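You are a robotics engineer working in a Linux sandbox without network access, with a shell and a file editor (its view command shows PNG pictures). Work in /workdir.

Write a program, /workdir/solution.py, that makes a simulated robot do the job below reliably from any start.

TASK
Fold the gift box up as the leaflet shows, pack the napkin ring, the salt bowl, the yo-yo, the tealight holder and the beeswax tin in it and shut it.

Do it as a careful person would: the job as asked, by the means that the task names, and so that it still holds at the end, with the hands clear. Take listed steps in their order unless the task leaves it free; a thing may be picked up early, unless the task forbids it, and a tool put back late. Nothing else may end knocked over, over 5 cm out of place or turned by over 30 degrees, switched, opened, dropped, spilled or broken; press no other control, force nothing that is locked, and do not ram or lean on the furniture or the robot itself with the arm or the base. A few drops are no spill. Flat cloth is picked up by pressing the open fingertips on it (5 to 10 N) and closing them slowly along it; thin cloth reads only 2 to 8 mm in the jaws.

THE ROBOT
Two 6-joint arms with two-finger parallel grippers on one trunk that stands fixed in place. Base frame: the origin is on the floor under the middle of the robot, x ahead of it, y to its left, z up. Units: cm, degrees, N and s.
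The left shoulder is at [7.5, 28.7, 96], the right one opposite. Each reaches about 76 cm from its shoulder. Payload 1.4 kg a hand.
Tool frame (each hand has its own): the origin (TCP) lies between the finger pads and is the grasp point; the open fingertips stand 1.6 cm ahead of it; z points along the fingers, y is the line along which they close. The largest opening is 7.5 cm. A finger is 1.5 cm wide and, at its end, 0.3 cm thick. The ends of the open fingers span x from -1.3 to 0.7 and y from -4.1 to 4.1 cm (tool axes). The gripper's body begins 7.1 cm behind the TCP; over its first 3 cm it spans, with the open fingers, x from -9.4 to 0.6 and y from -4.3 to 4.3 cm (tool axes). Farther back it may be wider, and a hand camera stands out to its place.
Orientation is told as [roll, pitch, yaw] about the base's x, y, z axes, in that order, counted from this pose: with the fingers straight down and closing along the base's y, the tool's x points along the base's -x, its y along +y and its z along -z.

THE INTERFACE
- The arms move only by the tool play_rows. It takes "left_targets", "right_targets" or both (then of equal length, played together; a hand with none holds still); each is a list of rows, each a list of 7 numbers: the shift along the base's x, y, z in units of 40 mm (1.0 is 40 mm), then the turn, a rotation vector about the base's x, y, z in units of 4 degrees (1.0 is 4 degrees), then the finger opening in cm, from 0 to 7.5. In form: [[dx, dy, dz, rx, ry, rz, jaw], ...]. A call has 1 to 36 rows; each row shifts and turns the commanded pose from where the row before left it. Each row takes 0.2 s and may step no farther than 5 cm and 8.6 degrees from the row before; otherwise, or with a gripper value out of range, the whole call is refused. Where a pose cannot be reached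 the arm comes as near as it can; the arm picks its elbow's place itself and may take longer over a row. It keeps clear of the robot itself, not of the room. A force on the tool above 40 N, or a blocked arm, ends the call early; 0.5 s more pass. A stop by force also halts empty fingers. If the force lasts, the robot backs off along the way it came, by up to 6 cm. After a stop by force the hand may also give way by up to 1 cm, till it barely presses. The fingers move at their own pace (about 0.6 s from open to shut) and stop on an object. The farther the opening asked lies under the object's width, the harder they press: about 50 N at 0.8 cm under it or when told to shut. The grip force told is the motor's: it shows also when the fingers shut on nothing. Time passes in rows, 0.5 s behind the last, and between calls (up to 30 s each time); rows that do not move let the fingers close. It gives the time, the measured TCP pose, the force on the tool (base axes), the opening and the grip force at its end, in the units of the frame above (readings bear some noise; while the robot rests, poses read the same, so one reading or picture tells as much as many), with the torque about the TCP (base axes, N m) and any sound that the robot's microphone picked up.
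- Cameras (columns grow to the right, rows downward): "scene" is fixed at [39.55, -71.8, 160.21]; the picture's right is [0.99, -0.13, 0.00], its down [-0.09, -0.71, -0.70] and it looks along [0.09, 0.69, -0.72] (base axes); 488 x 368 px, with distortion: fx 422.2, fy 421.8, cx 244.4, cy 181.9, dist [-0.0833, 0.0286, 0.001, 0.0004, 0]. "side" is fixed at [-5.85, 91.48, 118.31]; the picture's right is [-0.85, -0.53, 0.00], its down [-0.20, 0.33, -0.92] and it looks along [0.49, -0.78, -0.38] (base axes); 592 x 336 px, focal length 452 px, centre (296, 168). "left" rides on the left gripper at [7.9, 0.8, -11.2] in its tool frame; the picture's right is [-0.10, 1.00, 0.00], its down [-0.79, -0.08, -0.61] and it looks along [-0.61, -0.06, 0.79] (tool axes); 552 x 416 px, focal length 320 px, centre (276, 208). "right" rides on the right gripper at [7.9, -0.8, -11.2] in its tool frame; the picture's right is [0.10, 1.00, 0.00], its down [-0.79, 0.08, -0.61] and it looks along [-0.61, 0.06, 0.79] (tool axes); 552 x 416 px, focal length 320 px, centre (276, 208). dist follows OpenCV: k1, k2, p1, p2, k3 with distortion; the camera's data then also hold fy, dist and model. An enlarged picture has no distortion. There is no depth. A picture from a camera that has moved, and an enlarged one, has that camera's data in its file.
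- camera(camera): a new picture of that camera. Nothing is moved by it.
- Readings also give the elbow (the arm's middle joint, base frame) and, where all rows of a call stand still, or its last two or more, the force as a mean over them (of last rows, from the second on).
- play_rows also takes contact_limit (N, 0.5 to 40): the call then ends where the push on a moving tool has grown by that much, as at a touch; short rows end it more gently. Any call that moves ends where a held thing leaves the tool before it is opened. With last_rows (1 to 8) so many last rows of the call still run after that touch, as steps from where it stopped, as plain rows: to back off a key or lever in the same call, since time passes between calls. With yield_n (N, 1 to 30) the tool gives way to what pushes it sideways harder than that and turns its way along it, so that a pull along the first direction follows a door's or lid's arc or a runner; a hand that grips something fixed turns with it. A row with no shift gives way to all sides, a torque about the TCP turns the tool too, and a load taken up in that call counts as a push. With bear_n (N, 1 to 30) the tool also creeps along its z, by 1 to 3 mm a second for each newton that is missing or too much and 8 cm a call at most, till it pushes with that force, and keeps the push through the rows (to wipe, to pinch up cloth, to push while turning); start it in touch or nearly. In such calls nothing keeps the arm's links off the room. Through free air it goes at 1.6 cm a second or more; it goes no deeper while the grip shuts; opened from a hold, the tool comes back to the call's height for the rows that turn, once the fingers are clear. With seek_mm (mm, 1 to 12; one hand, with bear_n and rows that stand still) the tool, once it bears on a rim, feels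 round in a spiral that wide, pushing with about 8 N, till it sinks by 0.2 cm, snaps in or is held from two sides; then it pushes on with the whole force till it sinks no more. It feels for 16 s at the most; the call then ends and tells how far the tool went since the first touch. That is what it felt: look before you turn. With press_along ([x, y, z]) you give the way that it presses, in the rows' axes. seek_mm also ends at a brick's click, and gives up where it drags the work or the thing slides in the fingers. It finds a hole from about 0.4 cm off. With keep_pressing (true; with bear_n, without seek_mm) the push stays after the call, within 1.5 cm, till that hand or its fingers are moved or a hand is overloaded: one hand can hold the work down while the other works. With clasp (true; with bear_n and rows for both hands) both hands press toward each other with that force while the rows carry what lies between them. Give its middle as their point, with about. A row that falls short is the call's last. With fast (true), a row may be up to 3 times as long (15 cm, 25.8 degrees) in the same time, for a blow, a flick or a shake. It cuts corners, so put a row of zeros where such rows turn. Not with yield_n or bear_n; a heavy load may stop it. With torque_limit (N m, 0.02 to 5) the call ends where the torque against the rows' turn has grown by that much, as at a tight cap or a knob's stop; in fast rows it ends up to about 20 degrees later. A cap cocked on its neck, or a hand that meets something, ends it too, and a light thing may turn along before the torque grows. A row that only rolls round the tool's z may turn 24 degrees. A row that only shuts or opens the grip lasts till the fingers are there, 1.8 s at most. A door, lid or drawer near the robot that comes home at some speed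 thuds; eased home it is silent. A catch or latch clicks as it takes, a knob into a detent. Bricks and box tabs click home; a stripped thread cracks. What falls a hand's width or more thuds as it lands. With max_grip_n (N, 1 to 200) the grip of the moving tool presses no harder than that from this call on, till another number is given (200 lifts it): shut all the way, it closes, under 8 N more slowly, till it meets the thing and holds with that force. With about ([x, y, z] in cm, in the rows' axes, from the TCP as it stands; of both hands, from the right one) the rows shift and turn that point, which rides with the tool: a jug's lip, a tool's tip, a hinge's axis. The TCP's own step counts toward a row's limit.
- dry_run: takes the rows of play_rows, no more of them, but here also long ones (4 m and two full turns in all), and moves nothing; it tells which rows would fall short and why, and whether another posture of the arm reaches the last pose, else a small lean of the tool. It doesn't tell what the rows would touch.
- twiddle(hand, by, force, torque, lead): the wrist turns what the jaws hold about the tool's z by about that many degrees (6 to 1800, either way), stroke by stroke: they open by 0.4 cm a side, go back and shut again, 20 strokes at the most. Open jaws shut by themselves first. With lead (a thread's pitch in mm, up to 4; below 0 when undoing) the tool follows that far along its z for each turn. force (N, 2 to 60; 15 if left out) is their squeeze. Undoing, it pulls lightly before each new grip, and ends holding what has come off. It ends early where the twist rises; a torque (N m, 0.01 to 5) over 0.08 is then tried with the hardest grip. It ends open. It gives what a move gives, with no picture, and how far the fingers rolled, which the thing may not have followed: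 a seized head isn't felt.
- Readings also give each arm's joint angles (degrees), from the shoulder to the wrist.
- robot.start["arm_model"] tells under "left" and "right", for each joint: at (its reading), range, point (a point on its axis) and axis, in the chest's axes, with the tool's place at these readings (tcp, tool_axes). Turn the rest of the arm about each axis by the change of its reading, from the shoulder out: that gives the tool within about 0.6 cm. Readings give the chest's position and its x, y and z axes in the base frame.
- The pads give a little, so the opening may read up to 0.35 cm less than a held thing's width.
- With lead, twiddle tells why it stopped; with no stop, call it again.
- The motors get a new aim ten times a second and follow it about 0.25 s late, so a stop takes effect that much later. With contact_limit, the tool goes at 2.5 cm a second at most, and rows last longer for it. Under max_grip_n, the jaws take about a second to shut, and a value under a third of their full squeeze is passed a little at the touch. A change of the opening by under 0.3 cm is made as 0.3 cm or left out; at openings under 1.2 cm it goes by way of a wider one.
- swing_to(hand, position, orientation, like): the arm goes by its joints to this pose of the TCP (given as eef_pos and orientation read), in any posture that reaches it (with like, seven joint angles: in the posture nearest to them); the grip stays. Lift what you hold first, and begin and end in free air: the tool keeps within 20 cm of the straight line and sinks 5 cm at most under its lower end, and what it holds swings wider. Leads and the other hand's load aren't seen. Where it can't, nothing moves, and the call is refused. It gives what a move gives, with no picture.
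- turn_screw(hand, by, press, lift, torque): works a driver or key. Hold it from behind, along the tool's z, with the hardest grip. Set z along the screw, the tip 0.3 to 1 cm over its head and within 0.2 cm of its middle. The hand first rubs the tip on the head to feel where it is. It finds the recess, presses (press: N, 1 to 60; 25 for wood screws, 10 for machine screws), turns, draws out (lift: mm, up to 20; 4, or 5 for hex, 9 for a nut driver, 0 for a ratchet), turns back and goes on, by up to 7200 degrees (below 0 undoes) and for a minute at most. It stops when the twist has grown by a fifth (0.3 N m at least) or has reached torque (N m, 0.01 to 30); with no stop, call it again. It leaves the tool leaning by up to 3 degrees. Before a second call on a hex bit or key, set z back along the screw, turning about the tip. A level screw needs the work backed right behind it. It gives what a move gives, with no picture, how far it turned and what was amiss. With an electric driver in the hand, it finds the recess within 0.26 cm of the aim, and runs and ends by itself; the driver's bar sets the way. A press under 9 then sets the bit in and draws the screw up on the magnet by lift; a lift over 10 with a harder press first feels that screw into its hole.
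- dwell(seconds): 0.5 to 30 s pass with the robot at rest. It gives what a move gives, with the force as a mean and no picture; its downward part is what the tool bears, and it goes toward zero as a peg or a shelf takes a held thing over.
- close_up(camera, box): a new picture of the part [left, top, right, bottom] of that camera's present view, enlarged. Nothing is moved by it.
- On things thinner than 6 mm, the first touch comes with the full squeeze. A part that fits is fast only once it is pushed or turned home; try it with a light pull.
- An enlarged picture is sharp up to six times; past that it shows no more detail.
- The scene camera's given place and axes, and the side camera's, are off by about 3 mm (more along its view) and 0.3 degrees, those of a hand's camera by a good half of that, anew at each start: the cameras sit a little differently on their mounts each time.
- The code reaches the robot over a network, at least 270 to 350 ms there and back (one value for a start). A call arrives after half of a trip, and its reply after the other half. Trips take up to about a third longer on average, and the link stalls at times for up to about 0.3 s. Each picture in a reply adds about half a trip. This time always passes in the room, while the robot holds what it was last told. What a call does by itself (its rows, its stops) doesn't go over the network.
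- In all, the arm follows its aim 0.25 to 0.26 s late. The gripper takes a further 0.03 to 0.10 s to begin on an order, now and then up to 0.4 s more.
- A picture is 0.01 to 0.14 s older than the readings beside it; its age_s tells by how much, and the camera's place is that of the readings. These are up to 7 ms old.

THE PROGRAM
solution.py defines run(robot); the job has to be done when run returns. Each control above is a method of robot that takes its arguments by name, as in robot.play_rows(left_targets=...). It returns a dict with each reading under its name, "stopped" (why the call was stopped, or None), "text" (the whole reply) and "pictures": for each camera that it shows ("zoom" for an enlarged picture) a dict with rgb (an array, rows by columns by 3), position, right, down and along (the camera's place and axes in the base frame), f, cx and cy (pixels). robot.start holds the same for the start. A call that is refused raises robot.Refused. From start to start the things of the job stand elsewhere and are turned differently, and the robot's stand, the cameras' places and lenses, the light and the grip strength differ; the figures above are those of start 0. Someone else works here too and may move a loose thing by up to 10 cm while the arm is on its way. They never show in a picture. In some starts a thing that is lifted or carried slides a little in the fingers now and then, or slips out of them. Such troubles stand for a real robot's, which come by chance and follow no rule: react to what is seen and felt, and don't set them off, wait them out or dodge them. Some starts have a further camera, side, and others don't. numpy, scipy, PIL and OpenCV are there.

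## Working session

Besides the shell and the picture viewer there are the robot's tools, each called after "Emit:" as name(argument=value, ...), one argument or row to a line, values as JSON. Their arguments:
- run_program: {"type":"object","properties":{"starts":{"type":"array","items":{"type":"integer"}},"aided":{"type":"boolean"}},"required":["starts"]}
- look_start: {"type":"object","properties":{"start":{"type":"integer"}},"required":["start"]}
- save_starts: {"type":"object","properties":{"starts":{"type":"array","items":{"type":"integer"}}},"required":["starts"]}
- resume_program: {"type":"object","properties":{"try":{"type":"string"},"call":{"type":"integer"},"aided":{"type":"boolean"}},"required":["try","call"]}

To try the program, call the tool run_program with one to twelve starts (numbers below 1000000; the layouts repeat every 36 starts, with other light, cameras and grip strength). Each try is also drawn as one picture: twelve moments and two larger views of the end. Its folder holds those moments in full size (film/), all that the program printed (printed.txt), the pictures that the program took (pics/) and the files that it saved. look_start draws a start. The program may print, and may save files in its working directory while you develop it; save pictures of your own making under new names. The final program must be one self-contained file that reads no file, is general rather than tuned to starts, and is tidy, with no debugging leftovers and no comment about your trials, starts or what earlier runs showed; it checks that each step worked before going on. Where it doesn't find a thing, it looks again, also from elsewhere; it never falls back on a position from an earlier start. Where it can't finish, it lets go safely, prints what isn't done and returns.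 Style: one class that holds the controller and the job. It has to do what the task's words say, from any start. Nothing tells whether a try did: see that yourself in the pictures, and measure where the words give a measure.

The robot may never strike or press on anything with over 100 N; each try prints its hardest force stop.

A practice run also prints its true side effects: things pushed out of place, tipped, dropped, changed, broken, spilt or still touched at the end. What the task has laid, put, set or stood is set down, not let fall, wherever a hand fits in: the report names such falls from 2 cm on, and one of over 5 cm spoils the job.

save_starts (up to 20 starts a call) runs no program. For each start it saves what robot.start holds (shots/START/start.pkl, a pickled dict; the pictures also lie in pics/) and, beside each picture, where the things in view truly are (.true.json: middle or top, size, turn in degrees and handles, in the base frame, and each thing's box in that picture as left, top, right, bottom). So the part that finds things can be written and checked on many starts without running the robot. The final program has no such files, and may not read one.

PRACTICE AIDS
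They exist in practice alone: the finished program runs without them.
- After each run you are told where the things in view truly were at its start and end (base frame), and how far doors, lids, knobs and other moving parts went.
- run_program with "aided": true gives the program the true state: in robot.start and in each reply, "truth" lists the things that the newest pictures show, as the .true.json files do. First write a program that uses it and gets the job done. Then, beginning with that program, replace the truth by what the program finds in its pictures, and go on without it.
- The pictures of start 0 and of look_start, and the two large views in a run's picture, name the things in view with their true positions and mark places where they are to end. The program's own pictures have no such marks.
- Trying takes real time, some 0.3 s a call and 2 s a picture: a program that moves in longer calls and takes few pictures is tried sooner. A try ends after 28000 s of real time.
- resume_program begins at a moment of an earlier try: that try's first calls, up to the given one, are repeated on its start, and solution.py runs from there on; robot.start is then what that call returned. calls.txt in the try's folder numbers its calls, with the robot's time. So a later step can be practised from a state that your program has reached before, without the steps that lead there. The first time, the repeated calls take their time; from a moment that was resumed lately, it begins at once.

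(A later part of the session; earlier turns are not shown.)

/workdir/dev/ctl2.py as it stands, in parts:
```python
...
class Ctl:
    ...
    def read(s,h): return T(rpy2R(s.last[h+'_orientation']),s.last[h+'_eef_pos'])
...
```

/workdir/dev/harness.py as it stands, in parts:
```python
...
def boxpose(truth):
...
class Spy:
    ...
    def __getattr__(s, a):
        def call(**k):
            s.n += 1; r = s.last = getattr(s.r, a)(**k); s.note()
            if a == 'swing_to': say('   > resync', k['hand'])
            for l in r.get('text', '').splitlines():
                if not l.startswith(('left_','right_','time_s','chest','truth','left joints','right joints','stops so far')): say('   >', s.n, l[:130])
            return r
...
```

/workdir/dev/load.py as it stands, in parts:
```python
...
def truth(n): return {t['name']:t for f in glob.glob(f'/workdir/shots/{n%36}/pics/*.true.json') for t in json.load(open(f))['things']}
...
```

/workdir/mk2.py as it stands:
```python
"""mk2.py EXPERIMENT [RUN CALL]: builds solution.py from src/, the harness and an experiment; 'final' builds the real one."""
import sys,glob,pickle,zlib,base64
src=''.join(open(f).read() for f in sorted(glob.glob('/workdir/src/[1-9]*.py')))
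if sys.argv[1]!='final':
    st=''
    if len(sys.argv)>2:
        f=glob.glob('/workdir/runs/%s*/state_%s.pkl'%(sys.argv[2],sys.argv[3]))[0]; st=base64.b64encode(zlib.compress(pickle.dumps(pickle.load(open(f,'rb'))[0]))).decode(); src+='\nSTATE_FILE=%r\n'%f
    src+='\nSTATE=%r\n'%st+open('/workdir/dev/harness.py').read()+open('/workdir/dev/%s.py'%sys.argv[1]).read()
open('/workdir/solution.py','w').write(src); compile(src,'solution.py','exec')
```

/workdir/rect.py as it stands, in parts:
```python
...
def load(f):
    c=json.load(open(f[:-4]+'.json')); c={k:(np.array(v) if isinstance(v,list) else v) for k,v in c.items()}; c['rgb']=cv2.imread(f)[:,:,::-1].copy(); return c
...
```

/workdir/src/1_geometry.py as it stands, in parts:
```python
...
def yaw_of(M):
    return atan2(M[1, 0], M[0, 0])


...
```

```bash
cd /workdir && cat dev/lib3.py; for f in f4 f5 f6 f7 f11 f12 f13 f17; do echo "---- $f"; cat dev/$f.py; done; cat mock2.py
```

```text
def arc(s,h,axis,point,deg,step=5,**kw):
    M=inv(s.F)@s.key[h]['M']; p=ap(M,s.point(s.key[h])); n=int(np.ceil(abs(deg)/step)); point=np.array(point,float)
    return [K(R=rot(axis,a)@M[:3,:3],p=point+rot(axis,a)@(p-point),**kw) for a in np.arange(1,n+1)/n*deg]
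def lidframe(s): return s.lid
def turn(s,yaw,tilt=0):
    s.F=s.E; G=T(Rz(yaw)@Rx(tilt)); M=G@inv(s.E)@s.key['right']['M']; s.go(right=K(R=M[:3,:3],p=ap(M,s.point(s.key['right'])),deg=3,push=(0,0,-6)))
    s.lid=s.E@G@inv(s.E)@s.lid; s.E=s.E@T(Rz(yaw))
def airfold(s,n,cone,top,wait=15,r=2.6):
    h='left'; go=lambda *k,**kw: s.go(**{h:list(k)},**kw)
    s.F=lidframe(s)@{'LW':T(p=(-8.7,13.3,0)),'RW':T(Rz(180),(8.7,13.3,0)),'FL':T(Rz(-90),(0,18.35,0))}[n]
    z=np.array((cos(cone),sin(cone),0)); R=frame(z,y=(0,0,-1)); p=np.array((-r,0,0)); up={'LW':(0,1,0),'RW':(0,-1,0),'FL':(-1,0,0)}[n]; up=np.array(up)*4.5
    go(K(R=R,p=p+up,tip=(0,0,1.7),w=6,sq=0),K(p=p),K(w=0,n=4),hold=2,max_grip_n=40); s.state(n+' grip',h)
    for k in range(2): go(*arc(s,h,(0,1,0),(0,0,0),top/2)); s.state(n+' roll',h)
    s.last=s.r.dwell(seconds=wait); s.zoom('scene',(4,0,0),16); s.pic(h); s.state('held')
    go(*arc(s,h,(0,1,0),(0,0,0),-top*0.38),K(w=4,n=2),K(by=up if n!='FL' else (-5*cos(top*.62),0,5*sin(top*.62)))); s.pic(h); s.state(n+' free',h)
def aim(az,el,roll): return Rz(az)@Ry(el)@Rx(roll)@frame((1,0,0),x=(0,0,1))
def on(n,x,y,z=0,**a): return ap(frames({**TRAY,**a})[n],(x,y,z))
def travel(s,h,ang,B=None,**k):
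    b=s.resolve(s.key[h],k); q0=ik(h,s.key[h]['M'])[0]; q1,m=ik(h,b['M']); w=max(b['w'],s.key[h]['w']); o=HANDS[h=='left']; qo=ik(o,s.key[o]['M'])[0]; P=cloud(s.B if B is None else B,{**TRAY,**ang})
    if m<0: say('LIMIT travel',h,q1); raise RuntimeError('limit')
    def free(q): return np.array((bodygap(h,q,w)-2,tablegap(h,q,w)-4,handgap(h,q,w,P)-2,(gap(q,qo,w,s.w(o)) if h=='left' else gap(qo,q,s.w(o),w))-3))
    need=np.minimum(np.minimum(free(q0),free(q1))-0.3,0); rng=np.random.default_rng(0)
    line=lambda a,b,d=4: np.linspace(a,b,int(abs(b-a).max()/d)+2)
    ok=lambda a,b: all((free(q)>=need).all() for q in line(a,b)[::-1])
    trees=[[[q0]],[[q1]]]
    for i in range(3000):
        v=np.clip((q0+q1)/2+rng.normal(size=6)*min(i,45),LO+(5,5,22,8,10,5),HI-8); A,Bt=trees[i%2],trees[1-i%2]
        near=lambda t,v: min(t,key=lambda p:np.linalg.norm(p[-1]-v)); a=near(A,v); d=v-a[-1]; v=a[-1]+d*min(1,20/(abs(d).max()+1e-6))
        if not ok(a[-1],v): continue
        A.append(a+[v]); c=near(Bt,v)
        if ok(c[-1],v): path=(a+[v]+c[::-1])[::1-2*(i%2)]; break
    else: raise RuntimeError('no way %s'%need)
    if need.min()<-1.5: say('  travel need',need,i)
    Q=[]
    while len(path)>1:
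        j=next(j for j in range(len(path)-1,0,-1) if j==1 or ok(path[0],path[j])); Q+=list(line(path[0],path[j],5)[1:]); path=path[j:]
    Fi=inv(s.F); Ms=[Fi@fk(h,q) for q in Q]
    s.go(**{h:[K(R=M[:3,:3],p=M[:3,3],tip=(0,0,0),v=3.5,deg=8) for M in Ms]+[K(tip=b['tip'],w=b['w'],sq=b['sq'])]})
def place(s,G,ex,ey,yaw,tilt,N=6):
    s.F=s.B=T(Rz(yaw)@Rx(tilt),(ex,ey,74))@T(p=(0,9.8,0)); d=Rx(-tilt)@(0,0,-1)
    s.go(right=[K(push=d),K(R=G[:3,:3],p=ap(G,s.point(s.key['right'])),deg=3,v=1),K(push=N*d)])
def crease(s,n,A,R,p,out,top,wait=15):
    h='left'; go=lambda *k,**kw: s.go(**{h:list(k)},**kw); s.F=s.B
    def at(th,off=(0,0,0),**k): F=frames({**A,n:th})[n]; return K(R=F[:3,:3]@R,p=ap(F,np.add(p,off)),**k)
    go(K(w=5,sq=0)); travel(s,h,A,**at(0,out,tip=(0,0,1.7))); s.pic(h); go(at(0),K(w=0,n=4),hold=2,max_grip_n=40); s.state(n+' grip',h)
    for a,b in ((0,100),(100,top)): go(*[at(t) for t in np.linspace(a,b,int((b-a)/5)+1)[1:]]); s.state(n+' roll',h)
    s.last=s.r.dwell(seconds=wait); s.zoom('scene',at(0)['p'],16); s.pic(h); s.state('held')
    go(*[at(t) for t in np.linspace(top,top*.6,10)],K(w=2.5,n=2),at(top*.6,out)); s.pic(h); s.state(n+' free',h); A[n]=top*.59
def pinch(s,n,A,g,b=4.3,sl=1.8,top=158):
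    h='left'; go=lambda *k,**kw: s.go(**{h:list(k)},**kw); s.F=s.B@frames(A)['LID']
    def key(b,phi,w,y=29,z=0): return K(R=Ry(g*phi)@frame((-g*sin(14-6*g),-cos(14-6*g),0),x=(-g,0,0)),tip=(0.6,g,1.7),p=(g*(8.7-b),y,z),w=w)
    def at(th):
        u,z=b+4.09*cos(th),0.25+4.09*sin(th); phi=max(0,np.degrees(np.arctan2(u,z)-np.arcsin(min(1,sl/np.hypot(u,z))))); return key(b,phi,u*sin(phi)+z*cos(phi))
    go(K(by=(0,4.5,0)),key(2.5,10,7.5,38.5,-1.5),key(2.5,10,7.5,z=-1.3),key(b,40,7.5,z=-0.3)); s.state('in',h)
    def shut(phi,w): return {**key(b,phi,w),'sq':w-1.6,'deg':3}
    go(shut(40,6.1),hold=2,max_grip_n=12); s.state('bit',h)
    go(shut(30,4.7),shut(20,3.4),max_grip_n=12); s.state('20',h)
    go(shut(10,2.3),shut(0,1.7),hold=3,max_grip_n=12); s.state('0',h)
    s.last=s.r.dwell(seconds=6); s.state('held',h)
    go({**key(b,5,3.5),'sq':0},key(4,15,7.5,z=-1),key(3,15,7.5,z=-1),key(3,15,7.5,39,-1)); s.pic(h); s.state('free'); A[n]=93
---- f4
def run(robot):
    s=Ctl(robot,CAL[7]); carry(s,'left',1,9.4,(37,7.5,0))
    s.swing('right',R=RR(-1,0,32),p=(-10,-13,10))
    for sx in (1,-1):
        s.go(left=K(R=RR(1,0,-28),p=(9*sx,7,9)),right=K(p=(9*sx,-13,9)))
        gripside(s,'left',sx,5); ear(s,'right',sx,-1); letgo(s,'left'); s.go(left=K(p=(9*sx,13,9)))
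        gripside(s,'right',sx,-4.5); ear(s,'left',sx,1); letgo(s,'right')
    s.go(left=K(p=(0,18,12)),right=K(p=(0,-18,12))); s.zoom('scene',(0,0,2),16)
---- f5
def run(robot):
    s=Ctl(robot,CAL[7]); h='right'; go=lambda *k,**kw: s.go(**{h:list(k)},**kw); R=lambda r: RR(1,r)
    gripside(s,'left',-1,3); B=s.B; FW=B@T(Rz(90),(0,-9.65,0))
    s.F=FW; s.swing(h,R=R(-45),p=(-13,0,7),tip=(0,1,1.55)); go(K(R=R(-55),p=(-12.5,0,2),w=0),K(p=(-12,0,1.2),v=0.5))
    s.F=B; s.go(left=[K(push=(0,0,0)),K(p=(-9.2,3,4.5),R=RR(1,-17,-28),v=0.8)]); s.state('lifted','left')
    s.F=FW; go(K(p=(-8,0,1.2),v=0.7),K(p=(-7.6,0,3),v=0.7)); s.state('under',h)
    s.F=B; s.go(left=[K(p=(-9.2,3,0.2),v=0.5),K(p=(-9.15,3,0.3),R=RR(1,1,-28),push=(0,0,-16))]); s.F=FW; s.state('down',h)
    go(*[K(R=R(r),p=(x,0,z),w=w,v=0.8) for x,z,r,w in ((-6.6,4.8,-52,0),(-4.8,6.5,-45,0),(-2.6,7.7,-35,3),(-0.3,8.3,-25,6))])
    for x,z,r,w,F,t in ((2.7,7.8,-20,6,(3,0,-2),0),(4,5.2,-15,6,(1,0,-6),10),(3.8,3.4,-5,4.4,(0,0,-6),0),(3.4,2,0,3.7,(0,0,-6),0),(3,1,0,3.2,(0,0,-6),0)):
        go(K(R=R(r),p=(x,0,z),w=w,v=0.8,push=F),hold=t); s.state('%.1f,%.1f'%(x,z),h)
    s.zoom('scene',(0,0,3),10)
    for G in (15,25,35,50): go(K(p=(1.2,0,1),w=1.4,sq=2,n=3,push=(0,0,-3)),max_grip_n=G,hold=3); s.state('closing',h)
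    go(K(sq=2),hold=4); s.state('closed',h)
    go(K(w=4,sq=0,p=(2.3,0,1.5),n=2,push=(0,0,0)),K(by=(0,0,8))); s.state('free',h)
    go(K(w=0,p=(0.33,0,7),tip=(0,0,1.55)),K(p=(0.33,0,5.1),v=0.4))
    for F in (6,12,20): go(K(push=(0,0,-F)),hold=3); s.state('press',h)
    go(K(push=(0,0,0)),K(by=(0,-3,4))); s.state('free',h); s.F=B; letgo(s,'left'); s.zoom('scene',(0,-5,3),12)
---- f6
def run(robot):
    s=Ctl(robot,CAL[7]); h='right'; go=lambda *k,**kw: s.go(**{h:list(k)},**kw)
    say([k for k in robot.start])
    park(s,'left'); s.find()
    s.swing(h,R=RR(-1,0),p=(0,-9.3,8),tip=(0,0,1.55))
    go(K(w=7.5,p=(0,-9.3,6.2)),K(p=(0,-9.3,5.0),v=0.4))
    for F in (4,8,14,20):
        go(K(push=(0,0,-F)),hold=3); s.state('press',h); say({k:v for k,v in s.last.items() if k not in robot.start})
    go(K(push=(0,0,0)),K(by=(0,0,4))); s.state('free',h)
    s.last=robot.dwell(seconds=10); s.state('later')
    go(K(R=RR(-1,0,-30),p=(0,-4,8))); s.zoom(h,(0,-9,1),5)
---- f7
def run(robot):
    s=Ctl(robot,CAL[7]); park(s,'right'); s.find(); h='left'; go=lambda *k,**kw: s.go(**{h:list(k)},**kw)
    R=RR(1,0,22)
    s.swing(h,R=R,p=(-9.15,-0.5,8),tip=(0,0,1.7)); go(K(w=4,sq=0),K(p=(-9.15,-0.5,2)),K(w=0,n=3),hold=2,max_grip_n=40); s.state('grip',h)
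    go(*arc(s,h,(-1,0,0),(0,9.65,0.15),45,push=(0,0,-1))); s.state('45',h)
    go(*arc(s,h,(-1,0,0),(0,9.65,0.15),45,push=(0,0,-3))); s.state('90',h)
    s.last=robot.dwell(seconds=20); s.state('held',h)
    go(*arc(s,h,(-1,0,0),(0,9.65,0.15),-90,push=(0,0,0))); s.state('down',h)
    go(K(w=4,n=2),K(by=(0,0,7)),K(p=(-6,8,25),R=Rz(90)@RR(1,0,-45)),K(p=(-6,20,31))); s.pic('scene'); s.state('free')
    s.find(); s.swing('right',R=Rz(90)@RR(1,0),p=(0,-9.3,8),tip=(0,0,1.55)); s.go(right=[K(w=4,sq=0),K(p=(0,-9.3,1.2)),K(w=0,n=3),K(push=(0,0,-6))],max_grip_n=40)
    s.go(right=arc(s,'right',(1,0,0),(0,-9.8,0),15)); s.pic('scene'); s.state('tilted','right'); say([t for t in s.last['truth'] if 'lid' in t['name'] or 'back wall' in t['name']])
---- f11
def run(robot):
    s=Ctl(robot,CAL[7]); s.jaw['right']=s.key['right']['w']=0
    G=inv(T(Rz(1.1)@Rx(15),(38.2,-2.0,74))@T(p=(0,9.8,0)))@s.key['right']['M']; A=dict(BW=31)
    s.F=np.eye(4); s.go(left=K(by=(0,5,0))); park(s,'left')
    place(s,G,43,-9,39,30); s.pic('scene'); say([(t['name'],t['centre']) for t in s.last['truth'] if 'lid' in t['name']],ap(s.B,on('LID',0,23.7,**A)))
    crease(s,'LW',A,frame((0,-1,0),y=(0,0,1)),(-11.1,29.3,0.15),(0,5.5,0),143,6); pinch(s,'LW',A,-1)
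    crease(s,'RW',A,frame((0,-1,0),y=(0,0,-1)),(11.1,29.3,0.15),(0,5.5,0),143,6); pinch(s,'RW',A,1)
    park(s,'left'); place(s,G,41,-6,0,0); A['BW']=33
    crease(s,'FL',A,frame((sin(40),-cos(40),0),y=(0,0,-1)),(3,34.5,0.15),(-2,4.5,0),120,6)
---- f12
ITEMS={'napkin ring':((0.3,0.3),4.6),'tealight holder':((-5.2,-3.9),5.4),'yo-yo':((5.2,-3.9),5.2),'salt bowl':((-5.2,4),5.4),'beeswax tin':((5.2,4),5.0)}
def run(robot):
    s=Ctl(robot,CAL[7]); s.jaw['right']=s.key['right']['w']=0; s.B=T(Rz(0),(40.7,2.5,74)); G=inv(s.B)@s.key['right']['M']; A=dict(BW=32,LW=85,RW=85,FL=72)
    park(s,'left'); place(s,G,43,-9,15,22); E=T(Rz(15),(43,-9,74)); s.F=E; tip=(0,0,1.65)
    lid=lambda t,b,l,z=-0.1: Rx(t)@(on('LID',0,27,z,BW=b,LID=l)+(0,9.8,0))
    s.go(left=K(w=0)); travel(s,'left',A,p=lid(22,32,0,-2.5),R=aim(-90,25,80),tip=tip)
    def both(t,b,l,e): M=T(Rx(t))@T(p=(0,9.8,0))@G; return K(p=lid(t,b,l),R=aim(-90,e,80)),K(R=M[:3,:3],p=ap(M,tip),push=(0,0,-6),deg=3)
    L,R=zip(*[both(*a) for a in ((22,33,0,25),(11,44,2,25),(0,54,8,30),(0,63,16,40),(0,72,28,45),(0,80,38,45))]); s.go(left=list(L),right=list(R)); s.last=robot.dwell(seconds=12); s.pic('left'); s.state('creased','left')
    s.go(left=[both(*a)[0] for a in ((0,72,28,45),(0,58,22,40),(0,40,15,25))]+[K(by=(0,3,-1))]); s.B=s.F=E@T(p=(0,9.8,0)); s.go(right=[K(push=(0,0,0)),K(w=4,n=2),K(by=(0,0,8))]); s.pic('left'); s.pic('scene'); s.state('free'); s.find()
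    h='right'; go=lambda *k,**kw: s.go(**{h:list(k)},**kw)
    P={'napkin ring':(27.1,-15.5,None),'salt bowl':(35.4,-21.7,None),'yo-yo':(56.1,-23.1,None),'tealight holder':(25.9,-23.5,-4),'beeswax tin':(42.2,-41.3,None)}
    for n,(spot,d) in ITEMS.items():
        x,y,az=P[n]; az=np.degrees(np.arctan2(y+30,x-6)) if az is None else az; el=70 if x>30 else 83 if y>-20 else 88
        s.F=T(p=(x,y,74)); travel(s,h,dict(BW=38,LID=14),p=(0,0,8),R=aim(az,el,180),tip=(0,0,1.6),w=7.5,sq=0)
        go(K(p=(0,0,3)),K(p=(0,0,0.6),v=0.8),K(w=d-0.2,sq=1,n=3),hold=3,max_grip_n=20); s.state(n,h)
        go(K(by=(0,0,7.5))); s.F=s.B; go(K(p=(*spot,8),R=aim(0,el,180)),K(p=(*spot,2)),K(p=(*spot,0.85),v=0.4),K(w=d+0.6,sq=0,n=3),K(by=(0,0,8)))
        s.pic(h); say([(t['name'],ap(inv(s.B),t['centre'])) for t in s.last['truth'] if t['name']==n])
    s.pic('scene'); s.state('packed')
---- f13
def run(robot):
    s=Ctl(robot,CAL[7]); A=dict(BW=40,LID=9,LW=95,RW=92,FL=70); tip=(0,0,1.65)
    s.go(right=K(w=0)); travel(s,'right',A,p=(0,-15,11),R=aim(65,40,270),tip=tip)
    s.go(left=K(w=0,p=on('LID',0,27,-1,**A),R=aim(-90,25,80)))
    for b,l,e in ((45,12,25),(58,18,30),(72,22,40),(85,28,45),(90,40,45),(90,52,45),(90,62,45),(90,72,45)):
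        s.go(left=K(p=on('LID',0,27,-0.2,BW=b,LID=l),R=aim(-90,e,80),v=1))
        if b>60: s.pic('right'); s.state((b,l),'left')
    s.zoom('scene',(0,0,5),15)
---- f17
def run(robot):
    s=Ctl(robot,CAL[7]); tip=(0,0,1.65); s.B=s.F=T(Rz(14.5),(40.6,-0.2,74))
    for h in HANDS: s.jaw[h]=s.key[h]['w']=0
    L=lambda l,**k: K(p=on('LID',0,27,-0.1,BW=90,LID=l),R=aim(-90,45,80),v=0.5,**k)
    Rr=lambda y,z,f=0,v=0.5: K(p=(0,y,z),R=aim(85,60,270),v=v,push=(0,f,0))
    s.go(left=L(70),right=Rr(-12,7,v=2)); s.state('near','right')
    for l,y,z,f in ((70,-10.3,7,0),(70,-9.3,6.6,3),(70,-8.2,6.4,6),(73,-8.1,5.6,7),(76,-8.1,4.8,7),(80,-8.1,4.6,7),(83,-8.3,4.8,5)):
        s.go(left=L(l),right=Rr(y,z,f)); s.pic('right'); s.state((l,y),'right')
    s.go(right=[K(push=(0,0,0),by=(0,-0.7,1)),K(by=(0,-6,2))]); s.pic('right'); s.state('off')
    for l in (86,89): s.go(left=L(l)); s.pic('right'); s.state(l,'left')
    for F in (3,8,15): s.go(left=L(89,push=(0,0,-F)),hold=3); say(s.last.get('heard')); s.pic('right'); s.state(F,'left')
    s.go(left=[K(push=(0,0,0)),K(by=(0,5,10))]); s.last=robot.dwell(seconds=5); s.pic('right'); s.state('free')
    s.zoom('scene',(0,0,5),15)
"""Kinematic stand-in with flat-shaded pictures: mock2.py START"""
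import sys,os,json,glob,pickle,time
os.makedirs('/tmp/mock',exist_ok=True); os.chdir('/tmp/mock')
exec(compile(open('/workdir/solution.py').read(),'/workdir/solution.py','exec'))
JOB=[]; _init=GiftBoxJob.__init__
def init(s,r): JOB[:]=[s]; _init(s,r)
GiftBoxJob.__init__=init
class Mock:
    class Refused(Exception): pass
    def __init__(s,n):
        s.start=pickle.load(open(f'/workdir/shots/{n}/start.pkl','rb')); d={t['name']:t for f in glob.glob(f'/workdir/shots/{n}/pics/*.true.json') for t in json.load(open(f))['things']}
        s.start['truth']=list(d.values()); s.box=boxpose(s.start['truth']); s.gifts={k:on_table(*d[k]['centre'][:2],d[k]['yaw']) for k in GIFTS}
        if 'STATE_FILE' in globals(): s.start.update(pickle.load(open(STATE_FILE,'rb'))[1])
        s.st=dict(s.start,text='',stopped=None); s.n=0; s.moved=False; s.foot=float(os.environ.get('FOOT',max(53,s.box[0,3]+20)))
    def out(s): s.n+=1; s.st['time_s']+=0.9; return dict(s.st)
    def get(s,h): return pose(Rotation.from_euler('xyz',s.st[h+'_orientation'],degrees=True).as_matrix()@FINGERS_DOWN,s.st[h+'_eef_pos'])
    def swing_to(s,hand,position,orientation,like=None): s.st[hand+'_eef_pos']=position; s.st[hand+'_orientation']=orientation; return s.out()
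    def play_rows(s,**k):
        s.moved=True
        for h in HANDS:
            Ms=[]
            for r in k.get(h+'_targets',[]):
                r=np.array(r); assert norm(r[:3])<=1.25 and norm(r[3:6])<=2.15 and 0<=r[6]<=7.5,r
                M=s.get(h); s.st[h+'_eef_pos']=(M[:3,3]+r[:3]*4).tolist(); s.st[h+'_orientation']=Rotation.from_matrix(from_vector(r[3:6]*4)@M[:3,:3]@FINGERS_DOWN).as_euler('xyz',degrees=True).tolist()
                s.st[h+'_gripper_width']=JOB[0].aim[h]['width']; Ms.append(s.get(h)); s.st['time_s']+=0.2
            if Ms:
                q,m=joints(h,np.array(Ms)); g=JOB[0].clearance(h,q,s.st[h+'_gripper_width'],JOB[0].backdrop).min(0)
                if m.min()<1 or (g<(1,-9,0.8,1.5)).any(): say('TIGHT',h,'joint %.1f'%m.min(),q[m.argmin()].round(),'body/table/leaflet/arm',g.round(1),[f.name for f in traceback.extract_stack()[3:-4]][-4:])
        return s.out()
    def camera(s,camera):
        if not s.moved and 'STATE_FILE' not in globals(): return s.out()
        j=JOB[0]; p=dict(s.start['pictures'][camera]); v=dict(rgb=p['rgb'],f=p['f'],centre=np.array((p['cx'],p['cy']))-.5,pose=true_camera(camera,joints(camera,s.get(camera))[0],j.error[camera] if j.bare is not None else USUAL_ERROR+ERROR_SPREAD*np.cos(np.arange(22)*2.1)))
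        box,gifts=(j.box,j.gifts) if j.bare is not None else (s.box,s.gifts); tan=np.array(j.colours[camera][1] if camera in j.colours else (170,135,90.))
        im=np.zeros_like(p['rgb']); im[:]=j.colours[camera][0] if camera in j.colours else (70,65,62); im[draw(v,[apply(inv(v['pose']),[(x,y,74) for x in (s.foot,s.foot+20) for y in (y0,y0+5)]) for y0 in range(0,45,5) if apply(inv(v['pose']),(s.foot,y0,74))[2]>22])>0]=220
        im[draw_box(v,box@panel_poses(j.folds))>0]=tan
        for n,M in gifts.items(): t=GIFTS[n]['tint']; im[draw(v,[apply(inv(v['pose'])@M,GIFTS[n]['hull'])])>0]=tan*np.exp([0,-t[0],-t[0]-t[1]])
        p['rgb']=im; return {**s.out(),'pictures':{camera:p}}
    def __getattr__(s,a): return lambda **k: s.out()
for n in sys.argv[1:]:
    m=Mock(int(n)); run(m); say('mock',n,'calls',m.n,'time',round(m.st['time_s']))
os.system('cut -c1-200 log.txt | grep -E "%s" | tail -%s'%(os.environ.get('G','.'),os.environ.get('N',25)))
```

View /workdir/start0/pics/000_scene.png

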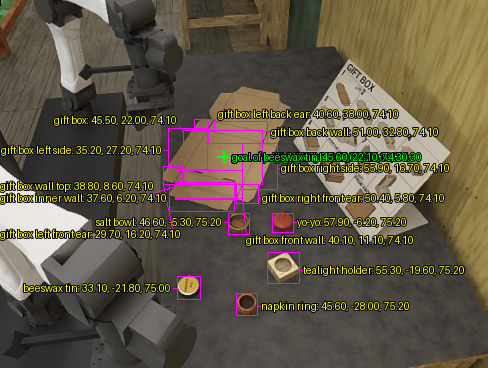

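```bash
cd /workdir && python3 mk2.py g1
```

```text
(no output)
```

Emit:
run_program(
  starts=[23,34,20,28],
  aided=true,
)

```text
start 23: the program ran to its end; ended at 728 s after 340 calls; force stops 0; side effects: none; picture: runs/074_start23/film.png
truly, at the start (base frame, cm): gift box middle [32.1, 37.3, 74.1], turned -7.0 degrees; napkin ring middle [34.0, -6.8, 75.2], turned -122.0 degrees; gift box inside top [32.1, 37.5, 74.3], turned -7.0 degrees; salt bowl middle [43.1, -1.2, 75.2], turned 135.0 degrees; yo-yo middle [24.1, 12.4, 75.2], turned -175.0 degrees; tealight holder middle [33.0, 2.8, 75.2], turned -119.0 degrees; beeswax tin middle [23.9, -0.7, 75.0], turned -87.0 degrees; gift box front wall middle [30.6, 25.3, 74.1], turned to -0.0 degrees (shut 90.0, open 0.0); gift box left side middle [20.6, 38.8, 74.1], turned to 0.0 degrees (shut 90.0, open 0.0); gift box wall top middle [30.3, 22.5, 74.1], turned to -0.0 degrees (shut 90.0, open 0.0); gift box right side middle [43.6, 35.9, 74.1], turned to 0.0 degrees (shut 90.0, open 0.0); gift box back wall middle [33.6, 49.4, 74.1], turned to -0.0 degrees (shut 90.0, open 0.0); gift box left front ear middle [19.1, 26.6, 74.1], turned to -0.0 degrees (shut 90.0, open 0.0); gift box inner wall middle [29.9, 19.8, 74.1], turned to 0.0 degrees (shut 90.0, open 0.0); gift box right front ear middle [42.1, 23.7, 74.1], turned to -0.0 degrees (shut 90.0, open 0.0); gift box left back ear middle [22.1, 50.7, 74.1], turned to 0.0 degrees (shut 90.0, open 0.0)
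truly, at the end (base frame, cm): gift box middle [32.1, 37.3, 74.1], turned -7.0 degrees; napkin ring middle [51.6, -14.2, 75.2], turned -137.0 degrees; gift box inside top [32.1, 37.5, 74.3], turned -7.0 degrees; salt bowl middle [59.8, -17.2, 75.2], turned 106.0 degrees; yo-yo middle [24.1, 12.4, 75.2], turned -175.0 degrees; tealight holder middle [44.6, -19.0, 75.2], turned -150.0 degrees; beeswax tin middle [23.9, -0.7, 75.0], turned -87.0 degrees; gift box left side middle [20.6, 38.8, 74.1], turned to 0.0 degrees (shut 90.0, open 0.0); gift box front wall middle [30.6, 25.3, 74.1], turned to -0.0 degrees (shut 90.0, open 0.0); gift box right side middle [43.6, 35.9, 74.1], turned to 0.0 degrees (shut 90.0, open 0.0); gift box wall top middle [30.3, 22.5, 74.1], turned to -0.0 degrees (shut 90.0, open 0.0); gift box back wall middle [33.6, 49.4, 74.1], turned to -0.0 degrees (shut 90.0, open 0.0); gift box left front ear middle [19.1, 26.6, 74.1], turned to -0.0 degrees (shut 90.0, open 0.0); gift box inner wall middle [29.9, 19.8, 74.1], turned to 0.0 degrees (shut 90.0, open 0.0); gift box right front ear middle [42.1, 23.7, 74.1], turned to -0.0 degrees (shut 90.0, open 0.0); gift box left back ear middle [22.1, 50.7, 74.1], turned to 0.0 degrees (shut 90.0, open 0.0)
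truly, parts that move: gift box front wall turns from 90 (shut) to 0 (open) degrees: -0 at the start, -0 to -0 on the way, -0 at the end; gift box left side turns from 90 (shut) to 0 (open) degrees: 0 at the start, 0 to 0 on the way, 0 at the end; gift box wall top turns from 90 (shut) to 0 (open) degrees: -0 at the start, -0 to -0 on the way, -0 at the end; gift box right side turns from 90 (shut) to 0 (open) degrees: 0 at the start, 0 to 0 on the way, 0 at the end; gift box back wall turns from 90 (shut) to 0 (open) degrees: -0 at the start, -0 to -0 on the way, -0 at the end; gift box left front ear turns from 90 (shut) to 0 (open) degrees: -0 at the start, -0 to -0 on the way, -0 at the end; gift box inner wall turns from 90 (shut) to 0 (open) degrees: 0 at the start, 0 to 0 on the way, 0 at the end; gift box right front ear turns from 90 (shut) to 0 (open) degrees: -0 at the start, -0 to -0 on the way, -0 at the end

start 34: the program ran to its end; ended at 307 s after 127 calls; force stops 0; side effects: none; picture: runs/074_start34/film.png
truly, at the start (base frame, cm): gift box middle [30.5, 22.1, 74.1], turned 14.0 degrees; napkin ring middle [19.9, 2.6, 75.2], turned 120.0 degrees; gift box inside top [30.5, 22.2, 74.3], turned 14.0 degrees; salt bowl middle [23.5, -9.3, 75.2], turned 3.0 degrees; yo-yo middle [32.8, -10.8, 75.2], turned 165.0 degrees; tealight holder middle [46.5, -9.6, 75.2], turned -17.0 degrees; beeswax tin middle [43.3, -22.1, 75.0], turned -99.0 degrees; gift box front wall middle [33.4, 10.3, 74.1], turned to -0.0 degrees (shut 90.0, open 0.0); gift box wall top middle [34.1, 7.6, 74.1], turned to -0.0 degrees (shut 90.0, open 0.0); gift box inner wall middle [34.8, 4.9, 74.1], turned to 0.0 degrees (shut 90.0, open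 0.0); gift box left front ear middle [22.2, 7.4, 74.1], turned to -0.0 degrees (shut 90.0, open 0.0); gift box right front ear middle [44.7, 13.0, 74.1], turned to -0.0 degrees (shut 90.0, open 0.0); gift box left side middle [19.2, 19.2, 74.1], turned to 0.0 degrees (shut 90.0, open 0.0); gift box right side middle [41.8, 24.9, 74.1], turned to 0.0 degrees (shut 90.0, open 0.0); gift box back wall middle [27.6, 33.8, 74.1], turned to -0.0 degrees (shut 90.0, open 0.0); gift box left back ear middle [16.3, 31.0, 74.1], turned to 0.0 degrees (shut 90.0, open 0.0)
truly, at the end (base frame, cm): gift box middle [30.5, 22.1, 74.1], turned 14.0 degrees; napkin ring middle [54.2, -14.5, 75.2], turned 33.0 degrees; gift box inside top [30.5, 22.2, 74.3], turned 14.0 degrees; salt bowl middle [60.0, -20.0, 75.2], turned 78.0 degrees; yo-yo middle [47.2, -30.3, 75.2], turned 135.0 degrees; tealight holder middle [52.3, -23.2, 75.2], turned -29.0 degrees; beeswax tin middle [58.1, -29.2, 75.0], turned -114.0 degrees; gift box left side middle [19.2, 19.2, 74.1], turned to 0.0 degrees (shut 90.0, open 0.0); gift box back wall middle [27.6, 33.8, 74.1], turned to -0.0 degrees (shut 90.0, open 0.0); gift box left back ear middle [16.3, 31.0, 74.1], turned to 0.0 degrees (shut 90.0, open 0.0); gift box front wall middle [33.4, 10.3, 74.1], turned to -0.0 degrees (shut 90.0, open 0.0); gift box left front ear middle [22.2, 7.4, 74.1], turned to -0.0 degrees (shut 90.0, open 0.0); gift box right side middle [41.8, 24.9, 74.1], turned to 0.0 degrees (shut 90.0, open 0.0); gift box wall top middle [34.1, 7.6, 74.1], turned to -0.0 degrees (shut 90.0, open 0.0); gift box right back ear middle [38.9, 36.6, 74.1], turned to 0.0 degrees (shut 90.0, open 0.0); gift box inner wall middle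 [34.8, 4.9, 74.1], turned to 0.0 degrees (shut 90.0, open 0.0)
truly, parts that move: gift box front wall turns from 90 (shut) to 0 (open) degrees: -0 at the start, -0 to -0 on the way, -0 at the end; gift box wall top turns from 90 (shut) to 0 (open) degrees: -0 at the start, -0 to -0 on the way, -0 at the end; gift box inner wall turns from 90 (shut) to 0 (open) degrees: 0 at the start, 0 to 0 on the way, 0 at the end; gift box left front ear turns from 90 (shut) to 0 (open) degrees: -0 at the start, -0 to -0 on the way, -0 at the end; gift box right front ear turns from 90 (shut) to 0 (open) degrees: -0 at the start, -0 to -0 on the way, -0 at the end; gift box left side turns from 90 (shut) to 0 (open) degrees: 0 at the start, 0 to 0 on the way, 0 at the end; gift box right side turns from 90 (shut) to 0 (open) degrees: 0 at the start, 0 to 0 on the way, 0 at the end; gift box back wall turns from 90 (shut) to 0 (open) degrees: -0 at the start, -0 to -0 on the way, -0 at the end

start 20: the program ran to its end; ended at 247 s after 109 calls; force stops 0; side effects: none; picture: runs/074_start20/film.png
truly, at the start (base frame, cm): gift box middle [48.9, 21.6, 74.1], turned 3.0 degrees; napkin ring middle [58.6, -1.6, 75.2], turned -162.0 degrees; gift box inside top [48.9, 21.8, 74.3], turned 3.0 degrees; salt bowl middle [55.1, -11.8, 75.2], turned -118.0 degrees; yo-yo middle [57.6, -23.5, 75.2], turned -62.0 degrees; tealight holder middle [70.1, 2.1, 75.2], turned -5.0 degrees; beeswax tin middle [43.3, -10.3, 75.0], turned -127.0 degrees; gift box left side middle [37.3, 21.0, 74.1], turned to 0.0 degrees (shut 90.0, open 0.0); gift box left front ear middle [38.0, 8.7, 74.1], turned to -0.0 degrees (shut 90.0, open 0.0); gift box left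 back ear middle [36.7, 33.0, 74.1], turned to 0.0 degrees (shut 90.0, open 0.0); gift box front wall middle [49.6, 9.5, 74.1], turned to -0.0 degrees (shut 90.0, open 0.0); gift box wall top middle [49.8, 6.7, 74.1], turned to -0.0 degrees (shut 90.0, open 0.0); gift box inner wall middle [49.9, 4.0, 74.1], turned to 0.0 degrees (shut 90.0, open 0.0); gift box back wall middle [48.3, 33.7, 74.1], turned to -0.0 degrees (shut 90.0, open 0.0); wax pot middle [37.0, -76.0, 76.0], turned -90.0 degrees; gift box left lid wing middle [37.0, 45.0, 74.1], turned to 0.0 degrees (shut 90.0, open 0.0)
truly, at the end (base frame, cm): gift box middle [48.9, 21.6, 74.1], turned 3.0 degrees; napkin ring middle [49.0, -18.4, 75.2], turned -177.0 degrees; gift box inside top [48.9, 21.8, 74.3], turned 3.0 degrees; salt bowl middle [56.3, -13.1, 75.2], turned -118.0 degrees; yo-yo middle [57.6, -23.5, 75.2], turned -62.0 degrees; tealight holder middle [70.1, 2.1, 75.2], turned -5.0 degrees; beeswax tin middle [48.2, -27.2, 75.0], turned -157.0 degrees; gift box left side middle [37.3, 21.0, 74.1], turned to 0.0 degrees (shut 90.0, open 0.0); gift box back wall middle [48.3, 33.7, 74.1], turned to -0.0 degrees (shut 90.0, open 0.0); gift box front wall middle [49.6, 9.5, 74.1], turned to -0.0 degrees (shut 90.0, open 0.0); gift box right side middle [60.5, 22.2, 74.1], turned to 0.0 degrees (shut 90.0, open 0.0); gift box wall top middle [49.8, 6.7, 74.1], turned to -0.0 degrees (shut 90.0, open 0.0); gift box left back ear middle [36.7, 33.0, 74.1], turned to 0.0 degrees (shut 90.0, open 0.0); gift box left front ear middle [38.0, 8.7, 74.1], turned to -0.0 degrees (shut 90.0, open 0.0); gift box right back ear middle [59.8, 34.3, 74.1], turned to 0.0 degrees (shut 90.0, open 0.0);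 gift box right front ear middle [61.2, 10.0, 74.1], turned to -0.0 degrees (shut 90.0, open 0.0)
truly, parts that move: gift box left side turns from 90 (shut) to 0 (open) degrees: 0 at the start, 0 to 0 on the way, 0 at the end; gift box left front ear turns from 90 (shut) to 0 (open) degrees: -0 at the start, -0 to -0 on the way, -0 at the end; gift box left back ear turns from 90 (shut) to 0 (open) degrees: 0 at the start, 0 to 0 on the way, 0 at the end; gift box front wall turns from 90 (shut) to 0 (open) degrees: -0 at the start, -0 to -0 on the way, -0 at the end; gift box wall top turns from 90 (shut) to 0 (open) degrees: -0 at the start, -0 to -0 on the way, -0 at the end; gift box inner wall turns from 90 (shut) to 0 (open) degrees: 0 at the start, 0 to 0 on the way, 0 at the end; gift box back wall turns from 90 (shut) to 0 (open) degrees: -0 at the start, -0 to -0 on the way, -0 at the end; gift box left lid wing turns from 90 (shut) to 0 (open) degrees: 0 at the start, 0 to 0 on the way, 0 at the end

start 28: the program ran to its end; ended at 268 s after 112 calls; force stops 0; side effects: none; picture: runs/074_start28/film.png
truly, at the start (base frame, cm): gift box middle [51.5, 11.9, 74.1], turned -27.0 degrees; napkin ring middle [44.3, -38.2, 75.2], turned 22.0 degrees; gift box inside top [51.6, 12.1, 74.3], turned -27.0 degrees; salt bowl middle [42.4, -14.3, 75.2], turned 103.0 degrees; yo-yo middle [51.4, -26.3, 75.2], turned -98.0 degrees; tealight holder middle [50.4, -16.5, 75.2], turned -171.0 degrees; beeswax tin middle [37.1, -22.4, 75.0], turned 80.0 degrees; gift box left front ear middle [35.6, 6.2, 74.1], turned to -0.0 degrees (shut 90.0, open 0.0); gift box inner wall middle [43.5, -3.8, 74.1], turned to 0.0 degrees (shut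 90.0, open 0.0); gift box left side middle [41.2, 17.2, 74.1], turned to 0.0 degrees (shut 90.0, open 0.0); gift box wall top middle [44.8, -1.4, 74.1], turned to -0.0 degrees (shut 90.0, open 0.0); gift box front wall middle [46.0, 1.1, 74.1], turned to -0.0 degrees (shut 90.0, open 0.0); gift box left back ear middle [46.7, 27.9, 74.1], turned to 0.0 degrees (shut 90.0, open 0.0); gift box right front ear middle [56.3, -4.3, 74.1], turned to -0.0 degrees (shut 90.0, open 0.0); gift box right side middle [61.9, 6.7, 74.1], turned to 0.0 degrees (shut 90.0, open 0.0); gift box back wall middle [57.0, 22.7, 74.1], turned to -0.0 degrees (shut 90.0, open 0.0)
truly, at the end (base frame, cm): gift box middle [51.5, 11.9, 74.1], turned -27.0 degrees; napkin ring middle [44.3, -38.2, 75.2], turned 22.0 degrees; gift box inside top [51.6, 12.1, 74.3], turned -27.0 degrees; salt bowl middle [61.6, -22.0, 75.2], turned 89.0 degrees; yo-yo middle [51.4, -26.3, 75.2], turned -98.0 degrees; tealight holder middle [54.6, -16.9, 75.2], turned -165.0 degrees; beeswax tin middle [58.5, -30.8, 75.0], turned 65.0 degrees; gift box back wall middle [57.0, 22.7, 74.1], turned to -0.0 degrees (shut 90.0, open 0.0); gift box left side middle [41.2, 17.2, 74.1], turned to 0.0 degrees (shut 90.0, open 0.0); gift box right side middle [61.9, 6.7, 74.1], turned to 0.0 degrees (shut 90.0, open 0.0); gift box left back ear middle [46.7, 27.9, 74.1], turned to 0.0 degrees (shut 90.0, open 0.0); gift box right back ear middle [67.3, 17.4, 74.1], turned to 0.0 degrees (shut 90.0, open 0.0); gift box front wall middle [46.0, 1.1, 74.1], turned to -0.0 degrees (shut 90.0, open 0.0); gift box wall top middle [44.8, -1.4, 74.1], turned to -0.0 degrees (shut 90.0, open 0.0); gift box left front ear middle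 [35.6, 6.2, 74.1], turned to -0.0 degrees (shut 90.0, open 0.0); gift box right front ear middle [56.3, -4.3, 74.1], turned to -0.0 degrees (shut 90.0, open 0.0)
truly, parts that move: gift box left front ear turns from 90 (shut) to 0 (open) degrees: -0 at the start, -0 to -0 on the way, -0 at the end; gift box inner wall turns from 90 (shut) to 0 (open) degrees: 0 at the start, 0 to 0 on the way, 0 at the end; gift box left side turns from 90 (shut) to 0 (open) degrees: 0 at the start, 0 to 0 on the way, 0 at the end; gift box wall top turns from 90 (shut) to 0 (open) degrees: -0 at the start, -0 to -0 on the way, -0 at the end; gift box front wall turns from 90 (shut) to 0 (open) degrees: -0 at the start, -0 to -0 on the way, -0 at the end; gift box left back ear turns from 90 (shut) to 0 (open) degrees: 0 at the start, 0 to 0 on the way, 0 at the end; gift box right front ear turns from 90 (shut) to 0 (open) degrees: -0 at the start, -0 to -0 on the way, -0 at the end; gift box right side turns from 90 (shut) to 0 (open) degrees: 0 at the start, 0 to 0 on the way, 0 at the end
```

```bash
cd /workdir; for s in 23 34 20 28; do echo "## $s"; cut -c1-260 runs/074_start$s/log.txt | tail -28; done
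```

```text
## 23
   > 291 taken
   > 293 taken
   > 295 taken
yo-yo [23. 12.] -> [56. -8.] dip 40 0.6 False
   > 298 taken
   > 301 taken
   > 303 taken
   > 305 taken
   > 307 taken
   > 310 taken
   > 312 taken
   > 314 taken
   > 316 taken
yo-yo [24. 12.] -> [57. -8.] dip 40 0.6 False
   > 319 taken
   > 322 taken
   > 324 taken
   > 326 taken
   > 328 taken
   > 331 taken
   > 333 taken
   > 335 taken
   > 337 taken
yo-yo [24. 12.] -> [56. -8.] dip 40 0.6 False
   > 340 taken
 look 340 l 0.98 (31.7,37.0,-7) err-0.4,-0.4,-0.2 LS=-1/0 RS=1/0
[-1.9, 4.0] [('left', 1, 3, 0), ('left', 1, 0, 24)]
== room call 340 t 728 cpu 47
## 34
== calibrated call 54 t 128 cpu 9
   > 57 taken
   > 59 taken
   > 61 taken
   > 63 taken
   > 66 taken
   > 68 taken
   > 70 taken
   > 72 taken
   > 76 taken
   > 78 taken
napk:-0.7,-0.2 teal:-0.6,-0.3,1 salt:-0.8,0.1 yo-y:-0.3,0.2 bees:-0.4,0.2
foot [88 88 88 88 88 58 57 58 58 58 58 58 62 84 88 89]
== surveyed call 78 t 174 cpu 12
   > 82 taken
napkin ring [19.  2.] -> [ 54. -14.] dip 65 0.6 True
   > 91 taken
tealight holder [ 46. -10.] -> [ 52. -23.] dip 80 0.6 True
   > 100 taken
salt bowl [23. -9.] -> [ 60. -20.] dip 70 0.6 True
   > 109 taken
yo-yo [ 32. -11.] -> [ 47. -30.] dip 80 0.6 True
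   > 118 taken
beeswax tin [ 43. -22.] -> [ 58. -29.] dip 80 0.6 True
   > 127 taken
 look 127 l 0.98 (30.3,21.6,14) err-0.3,-0.4,-0.3 LS=-2/0 RS=0/0
[-2.5, 4.2] [('left', -1, 6, 12), ('left', -1, 3, -12)]
== room call 127 t 306 cpu 16
## 20
   > 50 taken
   > 52 taken
   > 54 taken
22 [0.7 0.5 0.6 0.3 0.7 0.5 0.7 0.4 0.5 0.2 0.2 0.4 0.4 0.7 0.2 0.3 0.2 0.4 0.3 0.2 0.3 0.3] err-0.3,0.1,0.0
== calibrated call 54 t 121 cpu 11
   > 57 taken
   > 59 taken
   > 61 taken
   > 63 taken
   > 66 taken
   > 68 taken
   > 70 taken
   > 72 taken
   > 76 taken
   > 78 taken
napk:-0.0,0.2 teal:0.1,0.3,0 salt:-0.2,0.2 yo-y:-0.0,0.4 bees:-0.4,0.0
foot [90 90 90 90 90 80 78 78 79 79 80 80 90 90 90 90]
== surveyed call 78 t 169 cpu 13
   > 82 taken
napkin ring [59. -1.] -> [ 49. -18.] dip 60 0.6 True
   > 91 taken
salt bowl [ 55. -12.] -> [ 56. -13.] dip 75 0.6 True
   > 100 taken
beeswax tin [ 43. -10.] -> [ 48. -27.] dip 80 0.6 True
   > 109 taken
 look 109 l 0.92 (48.6,21.6,3) err-0.4,0.0,-0.1 LS=1/0 RS=59/0
[-3.7, -4.0] [('left', -1, -6, -35), ('left', 1, -3, 0)]
== room call 109 t 246 cpu 16
## 28
   > 53 taken
22 [0.4 0.5 0.2 0.4 0.5 0.6 0.4 0.4 0.3 0.3 0.2 0.5 0.5 0.3 1.  0.2 0.1 0.4 0.3 0.5 0.2 0.4] err-1.2,0.1,0.6
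== calibrated call 53 t 129 cpu 11
   > 56 taken
   > 58 taken
   > 60 taken
   > 62 taken
   > 66 taken
   > 68 taken
napk:-2.9,25.1 teal:-0.5,0.9,1 salt:56.4,69.8 yo-y:-0.5,0.8 bees:-0.6,0.7
foot [90 90 90 76 75 76 90 76 76 77 90 90 90 90 90 90]
== surveyed call 68 t 162 cpu 12
   > 72 taken
   > 75 taken
   > 77 taken
   > 79 taken
   > 81 taken
napkin ring [ 41. -13.] -> [ 58. -13.] dip 75 0.6 False
   > 85 taken
tealight holder [ 50. -16.] -> [ 54. -16.] dip 80 0.6 True
   > 94 taken
salt bowl [ 42. -14.] -> [ 61. -21.] dip 70 0.6 True
   > 103 taken
beeswax tin [ 36. -22.] -> [ 58. -30.] dip 80 0.6 True
   > 112 taken
 look 112 l 1.00 (50.6,12.4,-26) err-1.1,-0.0,0.7 LS=-1/0 RS=3/0
[-13.5, -14.9] [('right', 1, -3, 12), ('left', -1, 0, 0)]
== room call 112 t 267 cpu 16
```

```bash
cd /workdir && sed -i "s/'stops so far'))/'stops so far','taken'))/" dev/harness.py && cat dev/load.py && python3 - <<'E'
exec(open('dev/load.py').read())
for n in range(36):
    t=truth(n); B=boxpose(list(t.values())) if isinstance(t,dict) else boxpose(t)
    print(n,(B[:2,3]).round().astype(int),int(round(yaw_of(B))),end=' | ')
E
```

```text
import pickle,json,glob,time,sys
exec(''.join(open(f).read() for f in sorted(glob.glob('/workdir/src/[1-8]*.py'))))
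np.set_printoptions(precision=2,suppress=True,linewidth=200)
class Saved:
    Refused=KeyError
    def __init__(s,n): s.start=pickle.load(open(f'/workdir/shots/{n%36}/start.pkl','rb'))
    def camera(s,camera): return s.start
def truth(n): return {t['name']:t for f in glob.glob(f'/workdir/shots/{n%36}/pics/*.true.json') for t in json.load(open(f))['things']}
def show(ims,cols):
    ims=[np.clip(i,0,255).astype(np.uint8) for i in ims]; ims+=[ims[0]*0]*(-len(ims)%cols)
    cv2.imwrite('/workdir/pics/m.png',np.vstack([np.hstack(ims[i:i+cols]) for i in range(0,len(ims),cols)])[...,::-1])
NAMES=('napkin ring','salt bowl','yo-yo','tealight holder','beeswax tin')Traceback (most recent call last):
  File "<stdin>", line 3, in <module>
NameError: name 'boxpose' is not defined
```

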